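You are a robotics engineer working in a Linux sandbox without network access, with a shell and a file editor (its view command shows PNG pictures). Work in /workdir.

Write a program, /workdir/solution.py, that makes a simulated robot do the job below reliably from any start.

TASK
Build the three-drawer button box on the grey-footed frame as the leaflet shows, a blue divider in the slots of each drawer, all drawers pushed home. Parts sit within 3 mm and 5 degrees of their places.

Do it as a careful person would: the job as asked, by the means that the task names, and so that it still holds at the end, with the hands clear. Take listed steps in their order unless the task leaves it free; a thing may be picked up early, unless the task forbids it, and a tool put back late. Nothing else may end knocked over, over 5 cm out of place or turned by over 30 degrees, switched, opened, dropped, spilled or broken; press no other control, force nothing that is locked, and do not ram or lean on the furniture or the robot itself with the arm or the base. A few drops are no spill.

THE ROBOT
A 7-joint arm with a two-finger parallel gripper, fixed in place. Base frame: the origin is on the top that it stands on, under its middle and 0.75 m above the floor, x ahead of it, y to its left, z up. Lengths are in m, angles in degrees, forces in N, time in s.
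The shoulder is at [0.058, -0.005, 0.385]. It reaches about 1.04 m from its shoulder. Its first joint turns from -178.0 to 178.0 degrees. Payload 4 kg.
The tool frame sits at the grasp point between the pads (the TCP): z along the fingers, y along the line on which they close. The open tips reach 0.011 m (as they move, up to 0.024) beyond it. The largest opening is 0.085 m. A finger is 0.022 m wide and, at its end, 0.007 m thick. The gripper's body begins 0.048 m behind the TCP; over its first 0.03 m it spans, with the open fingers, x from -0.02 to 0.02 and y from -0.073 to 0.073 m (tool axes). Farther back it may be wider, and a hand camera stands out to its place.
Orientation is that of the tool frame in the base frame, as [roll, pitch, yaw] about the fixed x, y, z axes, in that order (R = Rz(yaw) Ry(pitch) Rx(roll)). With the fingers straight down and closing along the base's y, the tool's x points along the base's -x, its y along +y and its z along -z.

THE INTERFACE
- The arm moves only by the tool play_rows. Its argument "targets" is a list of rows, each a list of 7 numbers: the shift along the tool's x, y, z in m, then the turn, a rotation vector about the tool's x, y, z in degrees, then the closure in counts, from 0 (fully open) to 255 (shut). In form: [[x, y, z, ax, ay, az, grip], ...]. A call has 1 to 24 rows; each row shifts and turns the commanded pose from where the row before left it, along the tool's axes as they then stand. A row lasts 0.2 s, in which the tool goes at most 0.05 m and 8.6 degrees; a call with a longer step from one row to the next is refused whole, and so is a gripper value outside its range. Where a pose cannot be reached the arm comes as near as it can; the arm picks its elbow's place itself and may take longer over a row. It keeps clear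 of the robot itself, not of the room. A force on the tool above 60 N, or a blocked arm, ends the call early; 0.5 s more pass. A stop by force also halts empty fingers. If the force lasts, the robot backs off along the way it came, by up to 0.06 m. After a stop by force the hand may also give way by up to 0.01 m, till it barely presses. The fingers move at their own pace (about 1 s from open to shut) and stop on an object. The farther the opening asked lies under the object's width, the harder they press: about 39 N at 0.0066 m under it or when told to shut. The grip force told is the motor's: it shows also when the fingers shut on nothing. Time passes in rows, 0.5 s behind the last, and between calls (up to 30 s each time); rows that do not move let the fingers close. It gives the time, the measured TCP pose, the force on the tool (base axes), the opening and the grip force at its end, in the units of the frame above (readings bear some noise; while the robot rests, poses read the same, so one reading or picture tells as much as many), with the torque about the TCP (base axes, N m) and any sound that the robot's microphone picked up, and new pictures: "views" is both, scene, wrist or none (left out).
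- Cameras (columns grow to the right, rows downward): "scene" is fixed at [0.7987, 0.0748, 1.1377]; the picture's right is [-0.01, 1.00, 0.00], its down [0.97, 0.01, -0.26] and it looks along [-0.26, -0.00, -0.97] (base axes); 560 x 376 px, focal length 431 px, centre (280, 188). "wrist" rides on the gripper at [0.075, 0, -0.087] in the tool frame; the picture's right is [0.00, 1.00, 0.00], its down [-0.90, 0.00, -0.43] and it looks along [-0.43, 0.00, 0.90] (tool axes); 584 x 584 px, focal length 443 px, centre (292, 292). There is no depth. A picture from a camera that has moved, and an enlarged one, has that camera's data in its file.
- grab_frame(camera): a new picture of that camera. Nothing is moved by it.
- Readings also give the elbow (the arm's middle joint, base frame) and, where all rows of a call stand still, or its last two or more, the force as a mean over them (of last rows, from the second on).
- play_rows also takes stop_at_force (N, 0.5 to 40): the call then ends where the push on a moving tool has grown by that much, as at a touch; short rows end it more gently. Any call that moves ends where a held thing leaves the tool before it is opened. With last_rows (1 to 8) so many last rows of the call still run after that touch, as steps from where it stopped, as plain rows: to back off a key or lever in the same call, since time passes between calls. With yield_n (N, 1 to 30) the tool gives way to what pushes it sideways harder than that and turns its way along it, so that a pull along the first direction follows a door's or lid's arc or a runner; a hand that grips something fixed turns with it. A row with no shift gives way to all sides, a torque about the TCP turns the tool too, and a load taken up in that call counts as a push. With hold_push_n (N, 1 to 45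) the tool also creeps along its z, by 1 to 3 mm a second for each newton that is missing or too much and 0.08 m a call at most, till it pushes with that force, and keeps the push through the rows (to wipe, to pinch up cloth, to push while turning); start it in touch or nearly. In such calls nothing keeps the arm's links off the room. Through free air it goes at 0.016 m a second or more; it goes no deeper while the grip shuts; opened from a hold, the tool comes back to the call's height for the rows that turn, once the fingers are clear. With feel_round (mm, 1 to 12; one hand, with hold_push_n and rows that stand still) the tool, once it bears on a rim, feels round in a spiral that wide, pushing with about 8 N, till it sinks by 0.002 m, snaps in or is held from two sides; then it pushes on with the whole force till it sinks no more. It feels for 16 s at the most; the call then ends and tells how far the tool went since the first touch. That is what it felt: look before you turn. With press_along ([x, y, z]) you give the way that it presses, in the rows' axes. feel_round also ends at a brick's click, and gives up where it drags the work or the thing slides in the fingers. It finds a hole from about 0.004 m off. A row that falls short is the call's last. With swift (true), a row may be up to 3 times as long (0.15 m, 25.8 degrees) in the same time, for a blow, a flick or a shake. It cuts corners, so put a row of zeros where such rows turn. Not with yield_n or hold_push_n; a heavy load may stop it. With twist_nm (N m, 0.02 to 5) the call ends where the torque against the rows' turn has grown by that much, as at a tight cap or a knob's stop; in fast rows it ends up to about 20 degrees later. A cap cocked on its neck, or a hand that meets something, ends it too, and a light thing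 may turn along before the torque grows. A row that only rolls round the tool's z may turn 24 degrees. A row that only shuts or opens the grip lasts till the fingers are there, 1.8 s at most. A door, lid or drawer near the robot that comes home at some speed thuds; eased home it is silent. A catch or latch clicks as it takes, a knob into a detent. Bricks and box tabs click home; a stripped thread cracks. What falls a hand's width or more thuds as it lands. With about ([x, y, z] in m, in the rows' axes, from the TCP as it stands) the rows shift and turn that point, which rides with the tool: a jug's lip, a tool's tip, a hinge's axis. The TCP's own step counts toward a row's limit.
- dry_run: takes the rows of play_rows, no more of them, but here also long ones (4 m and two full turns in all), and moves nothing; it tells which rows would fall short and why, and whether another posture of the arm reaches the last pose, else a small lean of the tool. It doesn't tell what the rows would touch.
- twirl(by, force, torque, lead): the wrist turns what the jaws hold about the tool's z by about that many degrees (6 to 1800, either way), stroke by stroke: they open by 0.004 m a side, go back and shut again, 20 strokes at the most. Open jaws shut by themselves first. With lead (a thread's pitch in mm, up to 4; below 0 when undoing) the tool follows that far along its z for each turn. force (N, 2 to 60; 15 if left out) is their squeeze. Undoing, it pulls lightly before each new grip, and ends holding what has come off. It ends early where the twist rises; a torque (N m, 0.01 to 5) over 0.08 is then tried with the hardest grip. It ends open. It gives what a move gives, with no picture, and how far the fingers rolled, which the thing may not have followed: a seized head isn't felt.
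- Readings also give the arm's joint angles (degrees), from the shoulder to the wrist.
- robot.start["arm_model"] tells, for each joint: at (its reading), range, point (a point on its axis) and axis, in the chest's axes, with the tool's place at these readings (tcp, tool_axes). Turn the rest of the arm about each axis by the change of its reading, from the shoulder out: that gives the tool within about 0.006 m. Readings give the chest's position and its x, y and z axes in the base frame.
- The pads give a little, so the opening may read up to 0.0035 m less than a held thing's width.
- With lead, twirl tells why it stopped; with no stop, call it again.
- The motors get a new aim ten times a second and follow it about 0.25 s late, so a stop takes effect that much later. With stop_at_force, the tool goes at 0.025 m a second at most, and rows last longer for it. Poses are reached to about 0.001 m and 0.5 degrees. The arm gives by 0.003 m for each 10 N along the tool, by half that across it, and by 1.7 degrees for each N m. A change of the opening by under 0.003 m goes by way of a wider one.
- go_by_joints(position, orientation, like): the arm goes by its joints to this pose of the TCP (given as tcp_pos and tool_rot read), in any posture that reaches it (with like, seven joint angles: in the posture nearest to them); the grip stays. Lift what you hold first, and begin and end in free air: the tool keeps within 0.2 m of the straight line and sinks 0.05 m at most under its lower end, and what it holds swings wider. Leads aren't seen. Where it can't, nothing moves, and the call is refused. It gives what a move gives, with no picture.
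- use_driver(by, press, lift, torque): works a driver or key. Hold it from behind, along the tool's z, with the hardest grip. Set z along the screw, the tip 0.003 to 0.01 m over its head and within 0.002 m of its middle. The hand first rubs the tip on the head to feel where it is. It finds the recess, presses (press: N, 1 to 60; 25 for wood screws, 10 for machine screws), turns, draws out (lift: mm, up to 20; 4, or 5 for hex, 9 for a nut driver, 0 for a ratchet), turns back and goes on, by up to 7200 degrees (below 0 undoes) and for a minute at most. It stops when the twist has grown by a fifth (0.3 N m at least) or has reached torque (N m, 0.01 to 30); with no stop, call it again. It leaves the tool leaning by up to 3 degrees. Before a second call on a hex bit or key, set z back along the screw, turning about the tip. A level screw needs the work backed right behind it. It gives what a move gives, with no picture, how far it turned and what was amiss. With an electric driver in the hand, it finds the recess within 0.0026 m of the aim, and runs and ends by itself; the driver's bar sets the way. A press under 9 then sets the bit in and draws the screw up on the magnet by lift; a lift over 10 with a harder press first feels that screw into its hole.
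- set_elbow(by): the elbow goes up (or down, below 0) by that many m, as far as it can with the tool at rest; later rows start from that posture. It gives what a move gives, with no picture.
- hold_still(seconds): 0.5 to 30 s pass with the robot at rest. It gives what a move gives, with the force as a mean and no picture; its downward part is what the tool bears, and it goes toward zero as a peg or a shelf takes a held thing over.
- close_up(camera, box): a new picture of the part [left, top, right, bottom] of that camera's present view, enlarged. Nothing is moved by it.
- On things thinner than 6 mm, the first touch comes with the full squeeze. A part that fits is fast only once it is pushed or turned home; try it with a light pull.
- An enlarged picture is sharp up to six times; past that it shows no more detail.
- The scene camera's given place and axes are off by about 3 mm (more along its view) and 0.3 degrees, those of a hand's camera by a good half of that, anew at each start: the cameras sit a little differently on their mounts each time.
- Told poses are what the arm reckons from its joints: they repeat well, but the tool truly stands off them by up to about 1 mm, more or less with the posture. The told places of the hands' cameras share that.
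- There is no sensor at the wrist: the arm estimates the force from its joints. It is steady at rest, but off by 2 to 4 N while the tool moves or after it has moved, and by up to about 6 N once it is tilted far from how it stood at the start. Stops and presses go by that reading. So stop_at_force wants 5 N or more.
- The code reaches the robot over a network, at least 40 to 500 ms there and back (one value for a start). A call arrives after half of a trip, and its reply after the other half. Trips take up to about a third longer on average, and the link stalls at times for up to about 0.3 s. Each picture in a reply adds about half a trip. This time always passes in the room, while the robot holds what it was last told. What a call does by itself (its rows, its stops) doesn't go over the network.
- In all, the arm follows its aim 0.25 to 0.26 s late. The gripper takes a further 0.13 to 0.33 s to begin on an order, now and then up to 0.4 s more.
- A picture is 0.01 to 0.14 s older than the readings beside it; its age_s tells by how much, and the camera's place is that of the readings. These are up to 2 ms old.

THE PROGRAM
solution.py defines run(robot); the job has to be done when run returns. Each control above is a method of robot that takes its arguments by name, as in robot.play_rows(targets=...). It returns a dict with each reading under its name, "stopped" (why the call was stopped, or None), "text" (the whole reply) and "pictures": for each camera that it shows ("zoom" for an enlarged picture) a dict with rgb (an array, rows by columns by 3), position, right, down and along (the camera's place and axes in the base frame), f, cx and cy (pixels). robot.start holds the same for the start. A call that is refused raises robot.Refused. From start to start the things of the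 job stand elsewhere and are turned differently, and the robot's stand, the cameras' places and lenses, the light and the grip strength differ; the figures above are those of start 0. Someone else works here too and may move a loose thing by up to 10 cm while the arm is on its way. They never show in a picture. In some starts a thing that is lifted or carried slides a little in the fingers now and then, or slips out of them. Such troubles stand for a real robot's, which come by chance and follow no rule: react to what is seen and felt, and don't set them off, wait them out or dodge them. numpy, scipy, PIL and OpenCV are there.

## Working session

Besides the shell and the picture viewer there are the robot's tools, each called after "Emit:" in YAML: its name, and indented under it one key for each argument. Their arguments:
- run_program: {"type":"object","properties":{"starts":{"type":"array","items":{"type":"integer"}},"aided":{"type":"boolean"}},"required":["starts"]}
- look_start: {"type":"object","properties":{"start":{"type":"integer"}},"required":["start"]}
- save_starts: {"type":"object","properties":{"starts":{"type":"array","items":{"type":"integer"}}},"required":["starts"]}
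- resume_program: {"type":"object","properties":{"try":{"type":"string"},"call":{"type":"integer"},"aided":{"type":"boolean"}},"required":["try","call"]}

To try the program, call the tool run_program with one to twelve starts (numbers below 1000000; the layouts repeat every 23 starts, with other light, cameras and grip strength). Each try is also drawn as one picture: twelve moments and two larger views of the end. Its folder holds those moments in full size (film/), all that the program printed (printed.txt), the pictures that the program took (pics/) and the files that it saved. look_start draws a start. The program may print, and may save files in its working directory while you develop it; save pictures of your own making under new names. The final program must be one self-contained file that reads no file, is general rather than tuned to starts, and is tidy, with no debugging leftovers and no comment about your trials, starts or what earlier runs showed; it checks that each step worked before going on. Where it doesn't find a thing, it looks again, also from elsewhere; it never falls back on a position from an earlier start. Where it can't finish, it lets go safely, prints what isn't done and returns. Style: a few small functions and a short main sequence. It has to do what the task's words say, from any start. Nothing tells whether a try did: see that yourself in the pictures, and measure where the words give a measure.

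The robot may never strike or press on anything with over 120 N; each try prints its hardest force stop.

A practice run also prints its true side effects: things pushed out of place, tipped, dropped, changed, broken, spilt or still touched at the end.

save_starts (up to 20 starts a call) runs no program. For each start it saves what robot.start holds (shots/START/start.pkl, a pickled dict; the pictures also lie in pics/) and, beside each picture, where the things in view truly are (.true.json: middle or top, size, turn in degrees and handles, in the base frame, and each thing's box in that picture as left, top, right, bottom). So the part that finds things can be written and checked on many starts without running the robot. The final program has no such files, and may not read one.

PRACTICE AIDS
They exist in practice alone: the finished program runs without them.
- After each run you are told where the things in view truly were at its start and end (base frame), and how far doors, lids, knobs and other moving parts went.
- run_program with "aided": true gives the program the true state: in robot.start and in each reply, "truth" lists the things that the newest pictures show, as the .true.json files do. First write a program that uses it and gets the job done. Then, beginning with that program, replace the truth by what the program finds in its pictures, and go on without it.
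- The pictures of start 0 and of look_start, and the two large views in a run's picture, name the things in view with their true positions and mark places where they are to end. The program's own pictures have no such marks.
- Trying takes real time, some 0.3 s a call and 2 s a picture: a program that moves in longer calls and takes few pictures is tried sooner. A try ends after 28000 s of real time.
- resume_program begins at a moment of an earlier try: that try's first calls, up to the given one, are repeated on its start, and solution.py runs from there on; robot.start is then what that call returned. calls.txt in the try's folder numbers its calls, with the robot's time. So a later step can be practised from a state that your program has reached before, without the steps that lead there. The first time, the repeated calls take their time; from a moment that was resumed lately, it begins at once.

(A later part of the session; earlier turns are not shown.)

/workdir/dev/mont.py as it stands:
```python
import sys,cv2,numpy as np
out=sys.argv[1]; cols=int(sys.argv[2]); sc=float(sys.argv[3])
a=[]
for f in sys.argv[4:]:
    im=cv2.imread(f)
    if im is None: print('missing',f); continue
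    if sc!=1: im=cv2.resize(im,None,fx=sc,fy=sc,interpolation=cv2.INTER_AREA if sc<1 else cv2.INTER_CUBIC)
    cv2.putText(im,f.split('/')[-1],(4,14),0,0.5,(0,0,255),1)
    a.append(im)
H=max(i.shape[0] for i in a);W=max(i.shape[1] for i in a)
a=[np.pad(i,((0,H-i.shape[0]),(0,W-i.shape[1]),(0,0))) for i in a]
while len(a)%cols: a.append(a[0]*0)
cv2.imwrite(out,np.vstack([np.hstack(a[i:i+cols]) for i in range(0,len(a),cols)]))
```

Emit:
run_program:
  starts: [7,17]

```text
start 7: the program ran to its end; ended at 565 s after 295 calls; force stops 0; side effects: none; picture: runs/029_start7/film.png
truly, at the start (base frame, m): grey-footed drawer frame middle [0.439, 0.035, 0.033], turned -118.0 degrees; white drawer frame middle [0.282, 0.152, 0.029], turned -84.0 degrees; white drawer frame middle [0.306, -0.125, 0.029], turned 128.0 degrees; white top tray middle [0.109, -0.225, 0.013], turned 85.0 degrees; frosted drawer middle [0.4, 0.283, 0.022], turned 54.0 degrees; blue divider middle [0.535, 0.391, 0.025], turned 45.0 degrees; frosted drawer middle [0.629, 0.177, 0.022], turned 82.0 degrees; blue divider middle [0.563, 0.419, 0.025], turned 45.0 degrees; frosted drawer middle [0.757, 0.387, 0.022], turned -27.0 degrees; blue divider middle [0.592, 0.448, 0.025], turned 45.0 degrees
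truly, at the end (base frame, m): grey-footed drawer frame middle [0.44, 0.033, 0.033], turned -118.0 degrees; white drawer frame middle [0.439, 0.034, 0.087], turned -118.0 degrees; white drawer frame middle [0.439, 0.034, 0.137], turned -118.0 degrees; white top tray middle [0.109, -0.225, 0.013], turned 85.0 degrees; frosted drawer middle [0.43, 0.039, 0.084], turned -118.0 degrees; frosted drawer middle [0.43, 0.039, 0.034], turned -118.0 degrees; frosted drawer middle [0.431, 0.039, 0.134], turned -118.0 degrees; blue divider middle [0.45, 0.148, 0.002], turned -166.0 degrees; leaflet middle [0.29, 0.519, 0.133], turned 42.0 degrees
alse w 18.0
[ 510.8 c274] attempt 7 divider
[ 519.3 c277]    v66 sight divider share 0.97 n 200 d [ 0.2 -0.2  0.2] [-0.01, -0.08, -0.04] [456.7 166.3   2.4] yaw -137.30 tilt -57.30,-0.08
[ 519.3 c277]    v66 free divider share 0.96 surplus 102 mid [449.6 148.6   2.2] up [-1.0, -0.0, 0.03]
[ 519.3 c277]    v66 fallen divider share 0.97 surplus 105 blue 0.96 mid [449.4 148.9   3.2] low 1.6 up [-1.0, 0.0, -0.0]
Step 8: no way to take a divider to the box
[ 519.3 c277] recover put_back False w 18.0
[ 520.8 c278] attempt 7 divider
[ 529.8 c281]    v67 sight divider share 0.94 n 199 d [ 0.5 -0.4 -0.1] [0.02, 0.12, 0.04] [442.7 131.    2.7] yaw -143.42 tilt -57.30,0.10
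[ 529.8 c281]    v67 free divider share 0.94 surplus 99 mid [449.8 148.6   2.4] up [-1.0, 0.0, -0.05]
[ 529.8 c281]    v67 fallen divider share 0.94 surplus 98 blue 0.97 mid [449.8 148.6   2.7] low 1.1 up [-1.0, -0.0, 0.0]
Step 8: no way to take a divider to the box
[ 529.8 c281] recover put_back False w 18.0
[ 531.4 c282] attempt 7 divider
[ 540.5 c285]    v68 sight divider share 0.96 n 200 d [ 0.2 -0.1 -0.1] [0.05, -0.08, -0.03] [456.9 166.4   2.5] yaw -135.98 tilt -57.30,-0.09
[ 540.5 c285]    v68 free divider share 0.96 surplus 102 mid [449.8 148.7   2.5] up [-1.0, -0.01, 0.03]
[ 540.5 c285]    v68 fallen divider share 0.97 surplus 104 blue 0.96 mid [449.6 148.9   3. ] low 1.4 up [-1.0, -0.0, 0.0]
Step 8: no way to take a divider to the box
[ 540.5 c285] recover put_back False w 18.0
[ 542.1 c286] attempt 7 divider
[ 551.3 c289]    v69 sight divider share 0.96 n 200 d [0.4 0.3 0.2] [-0.06, -0.09, -0.04] [456.9 166.2   2.6] yaw -150.00 tilt -57.30,-0.12
[ 551.3 c289]    v69 free divider share 0.96 surplus 102 mid [449.8 148.5   2.3] up [-1.0, -0.0, 0.04]
[ 551.3 c289]    v69 fallen divider share 0.96 surplus 103 blue 0.96 mid [449.8 148.6   2.5] low 1.0 up [-1.0, -0.0, 0.0]
Step 8: no way to take a divider to the box
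[ 551.3 c289] recover put_back False w 18.0
[ 552.9 c290] attempt 7 divider
[ 562.0 c293]    v70 sight divider share 0.97 n 200 d [ 0.2 -0.3  0. ] [0.03, -0.09, -0.05] [456.6 166.3   2.4] yaw -137.22 tilt -57.30,-0.09
[ 562.0 c293]    v70 free divider share 0.96 surplus 104 mid [449.5 148.6   2.3] up [-1.0, -0.01, 0.03]
[ 562.0 c293]    v70 fallen divider share 0.97 surplus 105 blue 0.97 mid [449.5 148.7   2.4] low 0.8 up [-1.0, 0.0, -0.0]
Step 8: no way to take a divider to the box
[ 562.0 c293] recover put_back True w 18.0
Not done: divider, tray
[ 564.9 c295] END real 662 done 7

start 17: the program ran to its end; ended at 572 s after 329 calls; force stops 0; side effects: none; picture: runs/029_start17/film.png
truly, at the start (base frame, m): grey-footed drawer frame middle [0.521, 0.209, 0.033], turned -179.0 degrees; white drawer frame middle [0.785, 0.395, 0.029], turned 88.0 degrees; white drawer frame middle [0.527, 0.373, 0.029], turned 86.0 degrees; white top tray middle [0.92, 0.179, 0.013], turned -9.0 degrees; frosted drawer middle [0.35, 0.142, 0.022], turned -98.0 degrees; blue divider middle [0.245, 0.202, 0.025], turned 180.0 degrees; frosted drawer middle [0.34, 0.379, 0.022], turned -154.0 degrees; blue divider middle [0.205, 0.202, 0.025], turned 180.0 degrees; frosted drawer middle [0.114, 0.368, 0.022], turned 83.0 degrees; blue divider middle [0.165, 0.202, 0.025], turned 180.0 degrees; leaflet middle [0.397, -0.084, 0.133], turned -171.0 degrees
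truly, at the end (base frame, m): grey-footed drawer frame middle [0.522, 0.207, 0.033], turned -179.0 degrees; white drawer frame middle [0.522, 0.209, 0.137], turned -179.0 degrees; white drawer frame middle [0.522, 0.209, 0.087], turned -179.0 degrees; white top tray middle [0.92, 0.179, 0.013], turned -9.0 degrees; frosted drawer middle [0.522, 0.219, 0.084], turned -179.0 degrees; frosted drawer middle [0.522, 0.219, 0.034], turned -179.0 degrees; frosted drawer middle [0.521, 0.219, 0.134], turned -179.0 degrees; blue divider middle [0.18, 0.076, 0.002], turned -124.0 degrees; leaflet middle [0.397, -0.084, 0.133], turned -171.0 degrees
plus 102 blue 0.95 mid [179.4  75.5   7.6] low 6.0 up [-1.0, -0.0, 0.0]
[ 542.7 c311]    v98 sight divider share 0.00 n 0 d [18.4 -0.7 -8.5] [0.0, -0.0, -0.0] [160.1  55.9 -10.9] yaw 16.16 tilt -57.30,-0.08
[ 542.7 c311]    v98 free divider share 0.00 surplus -inf mid [173.8  69.1 -10.8] up [-1.0, -0.0, 0.0]
[ 542.7 c311]    v98 fallen divider share 1.00 surplus 29 blue 0.63 mid [179.8  76.8   1.3] low -0.3 up [-1.0, -0.0, 0.0]
Step 8: the divider is not where it was
[ 542.7 c311] recover put_back False w 18.0
[ 543.8 c312] attempt 7 divider
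[ 543.8 c312] survey {'divider': 1}
[ 547.8 c316]    v100 identify divider share 0.97 surplus 11 blue 0.02 n 36 [242.9  79.3   6. ] yaw -52.97 tilt 0.04,0.01
[ 547.8 c316]    v100 free divider share 1.00 surplus 62 mid [158.8  77.8 -24.5] up [-0.99, 0.0, 0.12]
[ 547.8 c316]    v100 fallen divider share 1.00 surplus 57 blue 0.63 mid [170.9  86.2   0.5] low -1.0 up [-1.0, -0.0, -0.0]
[ 547.8 c316] fetch divider [242.9  79.3   6. ] yaw -52.97 tilt -0.00,0.00 at [ 0.  23.6 43. ] down [-0.2 -0.2 -1. ] roll 0 w 3 dip 0 cost 3.4 joints [ 56.    1.2  23.9 130.5  -1.3  33.5   2.4]
[ 554.0 c319]    v101 sight divider share 0.16 n 119 d [  6.7  10.9 -21.3] [0.0, -0.0, 7.14] [255.7  80.5 -15.3] yaw -45.83 tilt 0.00,0.00
[ 554.0 c319]    v101 free divider share 0.53 surplus 6 mid [230.   39.5 -12.5] up [0.31, 0.84, 0.45]
[ 554.0 c319]    v101 fallen divider share 0.53 surplus 6 blue 0.01 mid [230.   39.5 -12.5] low -66.9 up [0.31, 0.84, 0.45]
Step 8: the divider is not where it was
[ 554.0 c319] recover put_back False w 18.0
[ 555.5 c320] attempt 7 divider
[ 555.5 c320] survey {'divider': 1}
[ 559.5 c324]    v103 identify divider share 0.25 surplus -35 blue 0.77 n 199 [182.1  74.5   5.9] yaw -136.04 tilt -0.00,-0.00
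[ 559.5 c324]    v103 free divider share 0.97 surplus 103 mid [180.7  76.5   2.4] up [-1.0, 0.0, 0.02]
[ 559.5 c324]    v103 fallen divider share 0.94 surplus 97 blue 0.96 mid [180.7  76.5   2.4] low 0.8 up [-1.0, 0.0, 0.01]
[ 569.7 c327]    v104 sight divider share 0.00 n 0 d [12.   2.7 -8.6] [-0.0, -0.0, -0.0] [159.   59.3  -9.7] yaw 44.49 tilt -57.29,0.00
[ 569.7 c327]    v104 free divider share 0.00 surplus -inf mid [172.7  72.5  -9.6] up [-1.0, 0.0, 0.01]
[ 569.7 c327]    v104 fallen divider share 1.00 surplus 29 blue 0.62 mid [178.1  78.8   1.3] low -0.3 up [-1.0, -0.0, 0.0]
Step 8: the divider is not where it was
[ 569.7 c327] recover put_back True w 18.0
Not done: divider, tray
[ 572.2 c329] END real 691 done 7
```

```bash
cd /workdir && sed -n '/LET GO ON/,$p' runs/029_start7/printed.txt | cut -c1-250 | head -24; echo;  sed -n '/LET GO ON/,$p' runs/029_start17/printed.txt | cut -c1-250 | head -120
```

```text
[ 389.1 c214] LET GO ON PURPOSE divider [515.3 242.1 234.2]
Step 8: let go on purpose
[ 389.1 c214] recover put_back False w 0.0
[ 391.3 c216] attempt 7 divider
[ 391.3 c216] survey {'divider': 1}
[ 395.4 c220]    v53 identify divider share 0.93 surplus 100 blue 0.61 n 218 [513.3 279.8   5.7] yaw -128.44 tilt -0.16,-0.02
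[ 395.4 c220]    v53 free divider share 1.00 surplus 124 mid [514.4 278.2  50.7] up [0.06, -0.5, 0.86]
[ 395.4 c220]    v53 fallen divider share 0.95 surplus 106 blue 0.62 mid [513.  280.4  19.6] low 0.6 up [0.0, 0.0, 1.0]
[ 395.4 c220] fetch divider [513.3 279.8   6. ] yaw -128.44 tilt -0.00,0.00 at [ 0.  0. 41.] down [-0. -0. -1.] roll 0 w 3 dip 0 cost 1.1 joints [ 33.7  30.7  12.6  71.3  -8.7  80.2 -57.6]
[ 402.7 c223]    v54 sight divider share 0.98 n 217 d [-0.2  0.  -6.4] [-0.09, -0.07, 0.1] [513.5 280.   -0.4] yaw -128.34 tilt 0.07,-0.09
[ 402.7 c223]    fetch error divider 6.5 [-0.2  0.  -6.4] [-0.1 -0.1  0.1]
[ 407.6 c225]    ease 35 left [0.7 0.4 0.4] [-0.2 -0.2  0.2] F [0.0, -1.8, 0.8]
[ 410.2 c227] insert divider pull 0 misses 0 w 2.8 joints [ 37.4  55.7  10.3  88.3 -14.5  37.5 -58. ]
[ 412.5 c228]    TEXT ['heard: thud']
[ 413.7 c229] LET GO ON PURPOSE divider [504.6 253.7 239.7]
Step 8: let go on purpose
[ 413.7 c229] recover put_back False w 0.0
[ 415.9 c231] attempt 7 divider
[ 415.9 c231] survey {'divider': 1}
[ 420.0 c235]    v56 identify divider share 0.94 surplus 106 blue 0.59 n 218 [516.1 282.    6. ] yaw -127.84 tilt -0.14,0.02
[ 420.0 c235]    v56 free divider share 0.89 surplus 99 mid [512.9 284.3  46.6] up [-0.07, 0.3, 0.95]
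[ 420.0 c235]    v56 fallen divider share 0.88 surplus 94 blue 0.57 mid [516.3 280.9  37. ] low 18.0 up [-0.01, 0.0, 1.0]
[ 420.0 c235] fetch divider [516.1 282.    6. ] yaw -127.84 tilt -0.00,0.00 at [ 0.  0. 41.] down [-0. -0. -1.] roll 0 w 3 dip 0 cost 1.1 joints [ 37.9  29.5  14.8  72.5  -7.9  79.5 -60.5]
[ 427.2 c238]    v57 sight divider share 0.98 n 218 d [-0.   0.5 -6.5] [-0.07, -0.16, 0.12] [516.5 281.8  -0.5] yaw -127.72 tilt 0.16,-0.07

[ 365.7 c207] LET GO ON PURPOSE divider [193.7 236.4 242. ]
Step 8: let go on purpose
[ 365.7 c207] recover put_back False w 0.0
[ 367.9 c209] attempt 7 divider
[ 367.9 c209] survey {'divider': 1}
[ 371.8 c213]    v52 identify divider share 0.30 surplus -63 blue 0.00 n 219 [175.9 -60.    6. ] yaw -1.68 tilt -0.01,0.00
[ 371.8 c213]    v52 free divider share 0.74 surplus -14 mid [ 189.5 -100.5  -10.9] up [-0.91, 0.22, 0.35]
[ 371.8 c213]    v52 fallen divider share 0.74 surplus -14 blue 0.00 mid [ 189.5 -100.5  -10.9] low -30.7 up [-0.91, 0.22, 0.35]
[ 371.8 c214]    v53 identify divider share 0.54 surplus -36 blue 0.00 n 218 [-195.2  -64.3    5.9] yaw -177.59 tilt 0.02,0.01
[ 371.8 c214]    v53 free divider share 0.52 surplus -15 mid [-186.   -21.    26.6] up [-0.51, 0.2, 0.84]
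[ 371.8 c214]    v53 fallen divider share 0.52 surplus -15 blue 0.00 mid [-186.   -21.    26.6] low -0.7 up [-0.51, 0.2, 0.84]
[ 376.6 c216]    v55 identify divider share 0.36 surplus -17 blue 0.95 n 218 [181.4  81.5   6.2] yaw 43.86 tilt 0.00,-0.03
[ 376.6 c216]    v55 free divider share 0.98 surplus 115 mid [179.4  75.5   7.6] up [-1.0, -0.02, 0.01]
[ 376.6 c216]    v55 fallen divider share 0.98 surplus 115 blue 0.96 mid [179.5  75.6   7.8] low 6.1 up [-1.0, -0.0, 0.0]
[ 387.6 c219]    v56 sight divider share 0.00 n 0 d [17.  11.3 -5.4] [-0.0, -0.0, 0.0] [154.2  66.8  -9.3] yaw 5.60 tilt -57.30,-0.13
[ 387.6 c219]    v56 free divider share 0.00 surplus -inf mid [167.9  80.   -9.3] up [-1.0, -0.0, 0.0]
[ 387.6 c219]    v56 fallen divider share 1.00 surplus 30 blue 0.65 mid [173.9  83.6   1.2] low -0.3 up [-1.0, -0.0, 0.0]
Step 8: the divider is not where it was
[ 387.6 c219] recover put_back False w 18.0
[ 388.7 c220] attempt 7 divider
[ 388.7 c220] survey {'divider': 1}
[ 392.9 c224]    v58 identify divider share 0.00 surplus -inf blue 0.00 n 0 [244.   80.7   6. ] yaw -53.37 tilt 0.00,0.00
[ 392.9 c224]    v58 free divider share 0.98 surplus 65 mid [154.8  81.6 -24.8] up [-0.99, -0.0, -0.12]
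[ 392.9 c224]    v58 fallen divider share 0.99 surplus 56 blue 0.63 mid [167.3  89.8   0.3] low -1.2 up [-1.0, -0.0, -0.0]
[ 395.2 c226]    v60 identify divider share 0.35 surplus -17 blue 0.95 n 199 [181.3  81.5   6.1] yaw -136.17 tilt -0.00,0.04
[ 395.2 c226]    v60 free divider share 0.99 surplus 112 mid [179.6  75.6   7.9] up [-1.0, -0.02, 0.01]
[ 395.2 c226]    v60 fallen divider share 0.99 surplus 112 blue 0.95 mid [179.5  75.5   7.7] low 6.1 up [-1.0, -0.0, 0.0]
[ 404.9 c229]    v61 sight divider share 0.00 n 0 d [16.1  4.  -4.5] [0.0, 0.0, 0.0] [159.8  62.1  -8.4] yaw 9.48 tilt -57.30,-0.11
[ 404.9 c229]    v61 free divider share 0.00 surplus -inf mid [173.5  75.3  -8.4] up [-1.0, -0.0, 0.0]
[ 404.9 c229]    v61 fallen divider share 1.00 surplus 29 blue 0.64 mid [177.6  79.5   1.2] low -0.3 up [-1.0, -0.0, 0.0]
Step 8: the divider is not where it was
[ 404.9 c229] recover put_back False w 18.0
[ 406.1 c230] attempt 7 divider
[ 406.1 c230] survey {'divider': 1}
[ 410.1 c234]    v63 identify divider share 0.89 surplus 9 blue 0.02 n 36 [243.5  79.9   5.9] yaw -52.94 tilt 0.04,0.01
[ 410.1 c234]    v63 free divider share 0.92 surplus 63 mid [102.3  40.  -94.5] up [-0.53, -0.04, 0.85]
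[ 410.1 c234]    v63 fallen divider share 0.92 surplus 63 blue 0.04 mid [102.3  40.  -94.5] low -113.6 up [-0.53, -0.04, 0.85]
[ 412.4 c236]    v65 identify divider share 0.35 surplus -15 blue 0.95 n 200 [181.2  81.6   6.1] yaw 43.83 tilt 0.01,-0.04
[ 412.4 c236]    v65 free divider share 0.99 surplus 113 mid [179.5  75.6   7.8] up [-1.0, -0.02, 0.01]
[ 412.4 c236]    v65 fallen divider share 0.99 surplus 113 blue 0.95 mid [179.5  75.5   7.7] low 6.1 up [-1.0, -0.0, 0.0]
[ 421.8 c239]    v66 sight divider share 1.00 n 54 d [12.2  6.5 -3.4] [0.16, 0.03, 0.0] [158.8  64.7  -4.5] yaw 0.75 tilt -57.30,-0.12
[ 421.8 c239]    v66 free divider share 0.00 surplus -inf mid [161.2  70.7 -19.3] up [-0.99, 0.0, -0.13]
[ 421.8 c239]    v66 fallen divider share 1.00 surplus 30 blue 0.65 mid [173.9  83.2   1.2] low -0.3 up [-1.0, -0.0, 0.0]
Step 8: the divider is not where it was
[ 421.8 c239] recover put_back False w 18.0
[ 423.1 c240] attempt 7 divider
[ 423.1 c240] survey {'divider': 1}
[ 427.1 c244]    v68 identify divider share 0.97 surplus 11 blue 0.02 n 35 [243.4  79.2   6. ] yaw 127.06 tilt -0.03,-0.00
[ 427.1 c244]    v68 free divider share 1.00 surplus 65 mid [157.3  80.2 -23.6] up [-0.99, 0.01, -0.12]
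[ 427.1 c244]    v68 fallen divider share 1.00 surplus 57 blue 0.63 mid [169.1  88.1   0.4] low -1.1 up [-1.0, -0.0, -0.0]
[ 427.1 c244] fetch divider [243.4  79.2   6. ] yaw 127.06 tilt 0.00,0.00 at [ -0.  -23.6  43. ] down [-0.2 -0.2 -1. ] roll 0 w 3 dip 0 cost 3.4 joints [ 61.7   1.   30.  130.5  -1.8  33.6   3.2]
[ 433.3 c247]    v69 sight divider share 0.16 n 119 d [ -6.8  -9.7 -22. ] [-0.0, 0.0, 7.06] [255.3  79.6 -16. ] yaw 134.12 tilt -0.00,-0.00
[ 433.3 c247]    v69 free divider share 0.04 surplus -49 mid [238.3  54.8   9.5] up [-0.23, -0.73, 0.65]
[ 433.3 c247]    v69 fallen divider share 0.11 surplus -57 blue 0.03 mid [244.9  85.6  53.7] low -0.6 up [-0.0, 1.0, 0.0]
Step 8: the divider is not where it was
[ 433.3 c247] recover put_back False w 18.0
[ 434.8 c248] attempt 7 divider
[ 434.8 c248] survey {'divider': 1}
[ 438.7 c252]    v71 identify divider share 0.27 surplus -41 blue 0.05 n 199 [200.6 105.9   5.6] yaw -135.68 tilt -0.02,0.00
[ 438.7 c252]    v71 free divider share 0.96 surplus 101 mid [180.6  76.2   2.6] up [-1.0, -0.0, 0.02]
[ 438.7 c252]    v71 fallen divider share 0.94 surplus 97 blue 0.96 mid [180.6  76.2   2.6] low 1.0 up [-1.0, -0.0, 0.01]
[ 448.6 c255]    v72 sight divider share 0.00 n 0 d [12.   2.7 -8.6] [0.0, -0.0, -0.0] [159.   59.1  -9.5] yaw 41.17 tilt -57.29,-0.01
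[ 448.6 c255]    v72 free divider share 0.00 surplus -inf mid [172.6  72.2  -9.4] up [-1.0, -0.0, 0.01]
[ 448.6 c255]    v72 fallen divider share 1.00 surplus 29 blue 0.60 mid [180.8  75.6   1.2] low -0.3 up [-1.0, -0.0, 0.0]
Step 8: the divider is not where it was
[ 448.6 c255] recover put_back False w 18.0
[ 449.8 c256] attempt 7 divider
[ 449.8 c256] survey {'divider': 1}
[ 453.8 c260]    v74 identify divider share 0.97 surplus 10 blue 0.02 n 34 [244.8  79.5   6. ] yaw 127.21 tilt -0.03,0.00
[ 453.8 c260]    v74 free divider share 0.14 surplus -47 mid [186.8  80.8  20.5] up [-0.81, 0.59, 0.06]
[ 453.8 c260]    v74 fallen divider share 0.23 surplus -29 blue 0.57 mid [175.6  78.1   1.5] low -0.1 up [-1.0, -0.0, 0.0]
[ 455.9 c262]    v76 identify divider share 0.36 surplus -13 blue 0.95 n 188 [181.2  81.6   6.1] yaw 43.83 tilt -0.01,-0.03
[ 455.9 c262]    v76 free divider share 0.99 surplus 109 mid [179.4  75.4   7.4] up [-1.0, -0.02, 0.01]
[ 455.9 c262]    v76 fallen divider share 0.99 surplus 109 blue 0.95 mid [179.4  75.5   7.5] low 5.9 up [-1.0, -0.0, 0.0]
[ 465.2 c265]    v77 sight divider share 0.00 n 0 d [16.4  8.2 -4.8] [-0.0, -0.0, 0.0] [156.6  64.8  -8.9] yaw 13.74 tilt -57.30,-0.09
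[ 465.2 c265]    v77 free divider share 0.00 surplus -inf mid [170.3  78.   -8.9] up [-1.0, -0.0, 0.0]
[ 465.2 c265]    v77 fallen divider share 1.00 surplus 29 blue 0.63 mid [177.1  79.9   1.2] low -0.3 up [-1.0, -0.0, 0.0]
Step 8: the divider is not where it was
[ 465.2 c265] recover put_back False w 18.0
[ 466.4 c266] attempt 7 divider
[ 466.4 c266] survey {'divider': 1}
[ 470.4 c270]    v79 identify divider share 0.68 surplus 5 blue 0.03 n 65 [244.6  85.7   6. ] yaw 127.77 tilt -0.10,-0.01
[ 470.4 c270]    v79 free divider share 1.00 surplus 65 mid [154.2  82.7 -25.2] up [-0.99, -0.0, -0.12]
[ 470.4 c270]    v79 fallen divider share 1.00 surplus 57 blue 0.63 mid [166.8  90.8   0.2] low -1.4 up [-1.0, 0.0, 0.0]
[ 472.5 c272]    v81 identify divider share 0.35 surplus -15 blue 0.95 n 200 [180.9  81.8   6. ] yaw 43.82 tilt 0.00,-0.00
[ 472.5 c272]    v81 free divider share 0.99 surplus 113 mid [179.5  75.5   7.8] up [-1.0, -0.02, 0.01]
[ 472.5 c272]    v81 fallen divider share 0.99 surplus 113 blue 0.95 mid [179.5  75.6   7.8] low 6.1 up [-1.0, -0.0, 0.0]
[ 481.6 c275]    v82 sight divider share 1.00 n 27 d [14.5  4.2 -3.3] [-0.08, -0.0, 0.0] [160.6  63.1  -6.8] yaw 6.97 tilt -57.30,-0.12
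[ 481.6 c275]    v82 free divider share 0.00 surplus -inf mid [164.6  78.2 -12.5] up [-1.0, -0.0, 0.0]
[ 481.6 c275]    v82 fallen divider share 1.00 surplus 29 blue 0.65 mid [175.3  81.7   1.2] low -0.3 up [-1.0, -0.0, 0.0]
Step 8: the divider is not where it was
[ 481.6 c275] recover put_back False w 18.0
[ 482.8 c276] attempt 7 divider
[ 482.8 c276] survey {'divider': 1}
[ 486.8 c280]    v84 identify divider share 0.00 surplus -inf blue 0.00 n 0 [208.7 142.    6. ] yaw -57.07 tilt 0.00,0.00
[ 486.8 c280]    v84 free divider share 0.91 surplus 66 mid [  97.7   36.4 -104.2] up [-0.53, -0.14, 0.83]
[ 486.8 c280]    v84 fallen divider share 0.91 surplus 66 blue 0.04 mid [  97.7   36.4 -104.2] low -128.6 up [-0.53, 0.14, -0.83]
[ 488.9 c282]    v86 identify divider share 0.36 surplus -16 blue 0.95 n 197 [181.2  81.5   6.1] yaw 43.83 tilt 0.01,-0.04
[ 488.9 c282]    v86 free divider share 0.99 surplus 112 mid [179.7  75.8   8.2] up [-1.0, -0.02, 0.0]
[ 488.9 c282]    v86 fallen divider share 0.99 surplus 112 blue 0.95 mid [179.5  75.6   7.8] low 6.1 up [-1.0, -0.0, 0.0]
[ 497.9 c285]    v87 sight divider share 1.00 n 52 d [0.1 1.5 7.1] [-0.12, 0.03, 0.0] [169.9  68.3   7.6] yaw 4.26 tilt -57.30,-0.10
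[ 497.9 c285]    v87 free divider share 0.00 surplus -inf mid [173.6  74.1  -0.2] up [-0.87, 0.11, -0.47]
[ 497.9 c285]    v87 fallen divider share 0.80 surplus 17 blue 0.58 mid [191.9  86.5  19.3] low 17.8 up [-1.0, -0.0, 0.0]
Step 8: the divider is not where it was
[ 497.9 c285] recover put_back False w 18.0
[ 499.1 c286] attempt 7 divider
[ 499.1 c286] survey {'divider': 1}
[ 503.1 c290]    v89 identify divider share 1.00 surplus 11 blue 0.02 n 33 [240.2  76.8   6. ] yaw -52.98 tilt 0.04,0.01
[ 503.1 c290]    v89 free divider share 1.00 surplus 62 mid [159.   77.6 -24.4] up [-0.99, 0.0, 0.12]
[ 503.1 c290]    v89 fallen divider share 1.00 surplus 57 blue 0.63 mid [171.1  85.9   0.4] low -1.1 up [-1.0, -0.0, -0.0]
[ 503.1 c290] fetch divider [240.2  76.8   6. ] yaw -52.98 tilt -0.00,0.00 at [ 0.   7.  43.3] down [-0.4 -0.3 -0.9] roll 0 w 3 dip 0 cost 3.5 joints [ 56.1   1.2  24.1 130.5  -1.5  33.3   2.5]
[ 509.7 c293]    v90 sight divider share 0.25 n 134 d [36.4 -1.3 -3.2] [0.0, -0.01, -20.33] [261.1  47.    2.8] yaw -73.31 tilt 0.01,0.00
[ 509.7 c293]    v90 free divider share 0.48 surplus 5 mid [257.2  61.4  31.7] up [-0.17, 0.34, 0.92]
[ 509.7 c293]    v90 fallen divider share 0.48 surplus 5 blue 0.00 mid [257.2  61.4  31.7] low -4.6 up [-0.17, 0.34, 0.92]
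Step 8: the divider is not where it was
[ 509.7 c293] recover put_back False w 18.0
[ 511.2 c294] attempt 7 divider
[ 511.2 c294] survey {'divider': 1}
[ 515.1 c298]    v92 identify divider share 0.24 surplus -37 blue 0.80 n 199 [184.1  81.5   5.5] yaw -136.11 tilt 0.00,0.00
[ 515.1 c298]    v92 free divider share 0.98 surplus 105 mid [180.9  76.4   2.2] up [-1.0, 0.0, 0.02]
```

```bash
cd /workdir && sed -n '/LET GO ON/,$p' runs/029_start7/printed.txt | cut -c1-250 | sed -n '24,45p'; python3 dev/mont.py /tmp/m123.png 3 0.6 runs/029_start17/v054.jpg runs/029_start17/v056.jpg runs/029_start17/v058.jpg runs/029_start17/v057.jpg runs/029_start7/v059.jpg runs/029_start7/v066.jpg
```

```text
[ 427.2 c238]    v57 sight divider share 0.98 n 218 d [-0.   0.5 -6.5] [-0.07, -0.16, 0.12] [516.5 281.8  -0.5] yaw -127.72 tilt 0.16,-0.07
[ 427.2 c238]    fetch error divider 6.6 [-0.   0.5 -6.5] [-0.1 -0.2  0.1]
[ 432.1 c240]    ease 36 left [-0.6  0.1 -0.5] [0.3 0.2 0.2] F [-0.5, -1.1, 0.5]
[ 434.9 c242] insert divider pull 0 misses 0 w 2.8 joints [ 37.3  56.1  10.   86.9 -13.3  38.7 -58.7]
[ 438.3 c243]    TEXT ['heard: thud']
[ 439.5 c244] LET GO ON PURPOSE divider [465.  117.5 240.2]
Step 8: let go on purpose
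[ 439.5 c244] recover put_back False w 0.0
[ 442.0 c246] attempt 7 divider
[ 442.0 c246] survey {'divider': 1}
[ 446.1 c250]    v59 identify divider share 0.86 surplus 1 blue 0.00 n 50 [455.7  91.1   6. ] yaw -129.69 tilt 0.01,0.00
[ 446.1 c250]    v59 free divider share 0.98 surplus 115 mid [449.7 149.1   2.6] up [-1.0, -0.01, -0.03]
[ 446.1 c250]    v59 fallen divider share 0.98 surplus 115 blue 0.97 mid [449.7 149.1   3.1] low 1.5 up [-1.0, -0.0, -0.0]
[ 458.4 c253]    v60 sight divider share 0.96 n 200 d [0.5 0.2 0.3] [0.02, -0.08, -0.05] [456.9 166.4   2.6] yaw 166.55 tilt -57.30,-0.14
[ 458.4 c253]    v60 free divider share 0.96 surplus 102 mid [449.8 148.8   2.3] up [-1.0, -0.0, 0.03]
[ 458.4 c253]    v60 fallen divider share 0.97 surplus 104 blue 0.96 mid [449.5 149.    3.4] low 1.9 up [-1.0, 0.0, -0.0]
Step 8: no way to take a divider to the box
[ 458.4 c253] recover put_back False w 18.0
[ 460.0 c254] attempt 7 divider
[ 468.8 c257]    v61 sight divider share 0.94 n 199 d [ 1.1 -0.  -0.4] [0.0, 0.1, 0.03] [442.3 131.    2.3] yaw -140.65 tilt -57.30,0.08
[ 468.8 c257]    v61 free divider share 0.94 surplus 99 mid [449.5 148.7   2.3] up [-1.0, 0.01, -0.04]
[ 468.8 c257]    v61 fallen divider share 0.94 surplus 99 blue 0.96 mid [449.3 148.9   3. ] low 1.4 up [-1.0, -0.0, 0.0]
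```

View /tmp/m123.png

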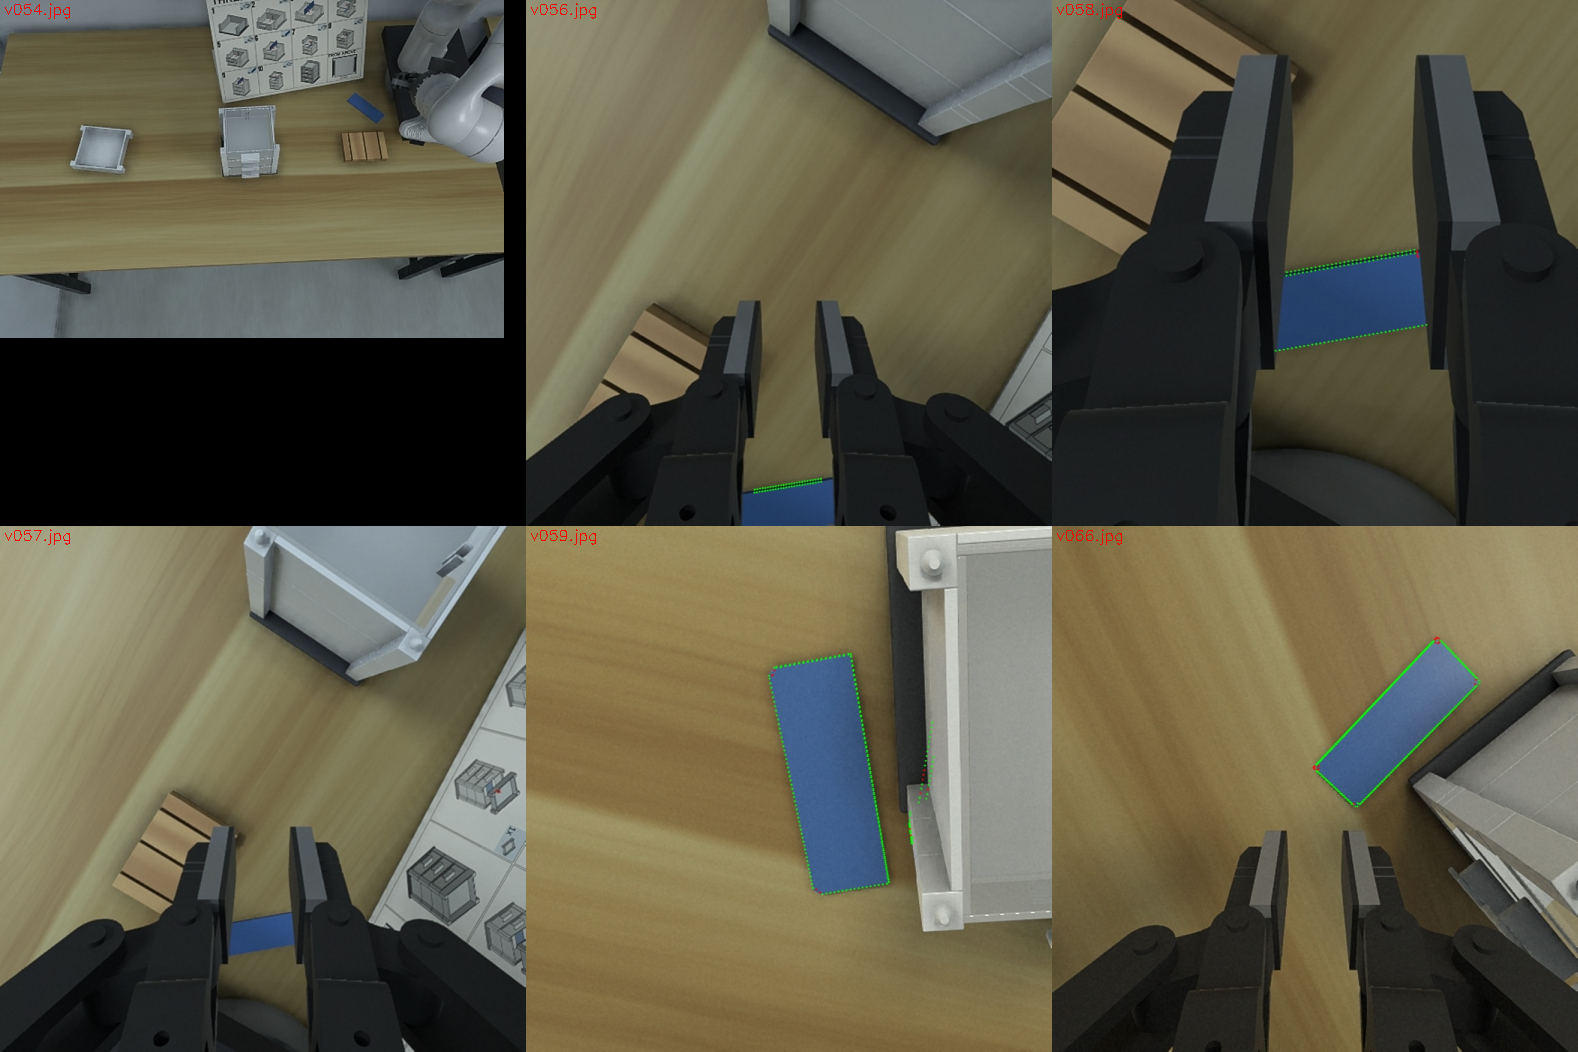

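```bash
cd /workdir && grep -h "identify divider" runs/02[2-9]*/printed.txt | awk '{for(i=1;i<=NF;i++){if($i=="share")s=$(i+1); if($i=="surplus")u=$(i+1); if($i=="blue")b=$(i+1)}; if(s>=0.5 && u>=10) print b, s, u}' | sort -n | head -30 | tr '\n' '|'
```

```text
0.02 0.97 10|0.02 0.97 11|0.02 0.97 11|0.02 1.00 11|0.13 0.64 11|0.29 0.77 73|0.30 0.77 70|0.32 0.76 68|0.33 0.76 64|0.33 0.77 70|0.33 0.77 70|0.33 0.78 71|0.34 0.79 73|0.34 0.87 82|0.35 0.77 71|0.35 0.78 71|0.35 0.78 72|0.35 0.88 85|0.35 0.88 85|0.35 0.88 85|0.35 0.89 86|0.35 0.93 81|0.36 0.77 69|0.36 0.79 75|0.37 0.80 75|0.37 0.80 75|0.37 0.80 75|0.38 0.78 73|0.38 0.80 75|0.38 0.80 76|
```

```bash
cd /workdir && ls && wc -l src/*.py && cat dev/build.sh && cat src/a_geo.py
```

```text
dev
pics
runs
shots
solution.py
src
start0
  188 src/a_geo.py
  181 src/b_vision.py
  188 src/c_survey.py
  167 src/d_arm.py
  211 src/e_plan.py
  416 src/f_job.py
 1351 total
#!/bin/bash
cd /workdir; cat src/*.py > solution.py; [ "$1" = final ] || cat dev/debug.py $1 >> solution.py; python3 -c "import solution" && wc -l solution.py; rm -rf __pycache__
"""Builds the three-drawer button box. Lengths are in mm, angles in degrees, poses are 4x4 matrices."""
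import collections
import contextlib
import copy
import functools
import itertools

import cv2
import numpy as np
from numpy.linalg import inv, norm
from scipy.optimize import least_squares
from scipy.spatial.transform import Rotation


class Trouble(Exception):
    """A step did not go as planned."""


class Slid(Trouble):
    """The part has moved too far in the fingers to be put in its place."""


# ---------------------------------------------------------------- geometry

def pose(position=(0, 0, 0), turn=(0, 0, 0)):
    """The pose with that position and rotation vector."""
    matrix = np.eye(4)
    matrix[:3, :3] = Rotation.from_rotvec(np.array(turn, float), degrees=True).as_matrix()
    matrix[:3, 3] = position
    return matrix


def spin(yaw):
    return pose(turn=(0, 0, yaw))


def moved(matrix, shift):
    result = matrix.copy()
    result[:3, 3] += shift
    return result


def raised(matrix, height):
    return moved(matrix, (0, 0, height))


def apply(matrix, points):
    return np.asarray(points) @ matrix[:3, :3].T + matrix[:3, 3]


def offset(start, end):
    """Shift and rotation vector from one pose to another, in the axes of the first."""
    step = inv(start) @ end
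    return np.r_[step[:3, 3], Rotation.from_matrix(step[:3, :3]).as_rotvec(degrees=True)]


def heading(vector):
    return np.degrees(np.arctan2(vector[1], vector[0]))


def wrap(angle):
    return (angle + 180) % 360 - 180


def block(x, y, z, mirror=''):
    """Boxes as [low corner, high corner]: the given one and its mirror images along the named axes."""
    signs = itertools.product(*[(1, -1) if axis in mirror else (1,) for axis in 'xyz'])
    return [np.sort(np.array([x, y, z], float).T * sign, axis=0) for sign in signs]


def carcass(height):
    return (block((56, 70), (46, 60), (0, height), 'xy') + block((56, 60), (-46, 46), (0, height), 'x')
            + block((-56, 56), (57, 60), (0, height)) + block((-56, 56), (-60, 57), (0, 4)))


# Each shape has its origin in the middle of its underside and its front toward -y.
SHAPES = {
    'frame': carcass(50),
    'base': carcass(50) + block((-74, 74), (-60, 64), (-8, 0)),
    'tray': carcass(26) + block((-56, 56), (-60, -57), (4, 26)),
    'drawer': (block((52, 55), (-58, 58), (0, 43), 'x') + block((-52, 52), (55, 58), (0, 43), 'y')
               + block((-52, 52), (-55, 55), (0, 3)) + block((1.9, 4.7), (49, 55), (3, 31), 'xy')
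               + block((-22, 22), (-73, -58), (28.5, 31.5)) + block((-22, 22), (-76, -73), (17, 31.5))),
    'divider': block((-1.5, 1.5), (-54.3, 54.3), (3, 38)) + block((-1.5, 1.5), (-51.3, 51.3), (0, 3)),
    'rack': (block((-58, 58), (-40, 40), (0, 6)) + block((2, 38), (-40, 40), (6, 18), 'x')
             + block((42, 58), (-40, 40), (6, 18), 'x')),
    'pads': block((-11, 11), (42.6, 49.7), (-26, 11), 'y'),       # of the open gripper, in the tool frame
    'leaflet': block((-210, 210), (0, 1), (0, 305)),
    'wall': block((-2000, 2000), (150, 900), (0, 2000)),
    'table': block((-2000, 2000), (-2000, 2000), (-50, -6)),
    'stand': block((-95, 125), (-130, 227), (0, 105)) + block((-105, -5), (122, 222), (0, 1200)),
}
PEGS = block((60, 66), (50, 56), (50, 58), 'xy')

# The leaflet's steps, and each part's place in the frame or drawer that takes it.
STEPS = ['drawer', 'divider', 'frame', 'drawer', 'divider', 'frame', 'drawer', 'divider', 'tray']
SEATS = {'drawer': (0, -1, 4), 'divider': (0, 0, 3), 'frame': (0, 0, 50), 'tray': (0, 0, 50)}

# Each part's place in the box, and as SHAPES[n] the box as a whole after n steps.
PLACES = [np.zeros(3)] + [np.add(SEATS[kind], (0, 0, n // 3 * 50)) + np.multiply(SEATS['drawer'], kind == 'divider')
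                          for n, kind in enumerate(STEPS)]
SHAPES.update({n: [box + place for kind, place in zip(['base', *STEPS[:n]], PLACES) for box in SHAPES[kind]]
               for n in range(len(PLACES))})


@functools.cache
def edge_points(kind):
    """Points on the edges of a shape, and the direction of the edge at each."""
    boxes, spacing = np.array(SHAPES[kind]), {'pads': 1.5, 'divider': 2, 'leaflet': 8}.get(kind, 4)
    points, axes = [], []
    for corners, axis in itertools.product(boxes, range(3)):
        length = corners[1, axis] - corners[0, axis]
        count = int(length // spacing) or int(length > 2.5)
        for u, v, k in itertools.product((0, 1), (0, 1), range(count)):
            points.append(corners[0] + np.roll([(k + 0.5) / count, u, v], axis) * (corners[1] - corners[0]))
            axes.append(axis)
    points, axes, unit = np.array(points), np.array(axes), np.eye(3)
    filled = 0
    for u, v in itertools.product((0.1, -0.1), repeat=2):
        probe = (points + u * unit[(axes + 1) % 3] + v * unit[(axes + 2) % 3])[:, None]
        filled = filled + ((probe > boxes[:, 0]) & (probe < boxes[:, 1])).all(2).any(1)
    return points[filled % 2 == 1], unit[axes[filled % 2 == 1]]


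class Thing:
    """A union of boxes at a pose; it may bring edge points of its own."""

    def __init__(self, kind, where, boxes=None, edges=None):
        self.kind, self.pose, self.edges = kind, where, edges
        self.boxes = np.array(SHAPES[kind] + PEGS * (kind in ('frame', 'base')) if boxes is None else boxes)

    def at(self, where):
        return Thing(self.kind, where, self.boxes, self.edges)

    def grown(self, margin):
        return Thing(self.kind, self.pose, self.boxes + np.array([[-1], [1]]) * margin)

    @property
    def corners(self):
        return apply(self.pose, list(itertools.product(*zip(self.boxes.min((0, 1)), self.boxes.max((0, 1))))))

    @property
    def middle(self):
        return self.corners.mean(0)

    @property
    def upright(self):
        return self.pose[2, 2] > 0.999

    def turned(self, turn):
        """The thing turned about its middle, by a rotation vector in its own axes."""
        other = self.at(self.pose @ pose(turn=turn))
        return other.at(moved(other.pose, self.middle - other.middle))

    def resting(self, spot):
        """The thing with its middle over the spot and its lowest corner at the spot's height."""
        return self.at(moved(self.pose, np.subtract(spot, (*self.middle[:2], self.corners[:, 2].min()))))

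    def error(self, where):
        """How far its worst corner is from where it would be at that pose."""
        return norm(self.corners - self.at(where).corners, axis=1).max()

    def hides(self, points, eye):
        """Which of the points it hides from the eye."""
        local = inv(self.pose)
        start = apply(local, points)[:, None]
        ray = apply(local, eye) - start + 1e-9
        low, high = (self.boxes[:, 0] + 0.1 - start) / ray, (self.boxes[:, 1] - 0.1 - start) / ray
        enter, leave = np.minimum(low, high).max(2), np.maximum(low, high).min(2)
        return ((enter < leave) & (leave > 0) & (leave < 1)).any(1)

    def gap(self, others):
        """Least clearance to the other things, by separating axes; below 0 where they overlap."""
        least, mine = np.inf, self.pose[:3, :3].T
        for other in others:
            theirs = other.pose[:3, :3].T
            axes = np.vstack([mine, theirs, np.cross(mine[:, None], theirs).reshape(9, 3)])
            size = norm(axes, axis=1, keepdims=True)
            axes = (axes / (size + 1e-9))[size[:, 0] > 0.02]
            (a, span_a), (b, span_b) = self.shadows(axes), other.shadows(axes)
            least = min(least, (abs(a[:, None] - b) - span_a[:, None] - span_b).max(2).min())
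        return least

    def shadows(self, axes):
        """Middle and half length of each box along each of the axes."""
        low, high = self.boxes[:, 0], self.boxes[:, 1]
        return apply(self.pose, (low + high) / 2) @ axes.T, (high - low) / 2 @ abs(axes @ self.pose[:3, :3]).T
```

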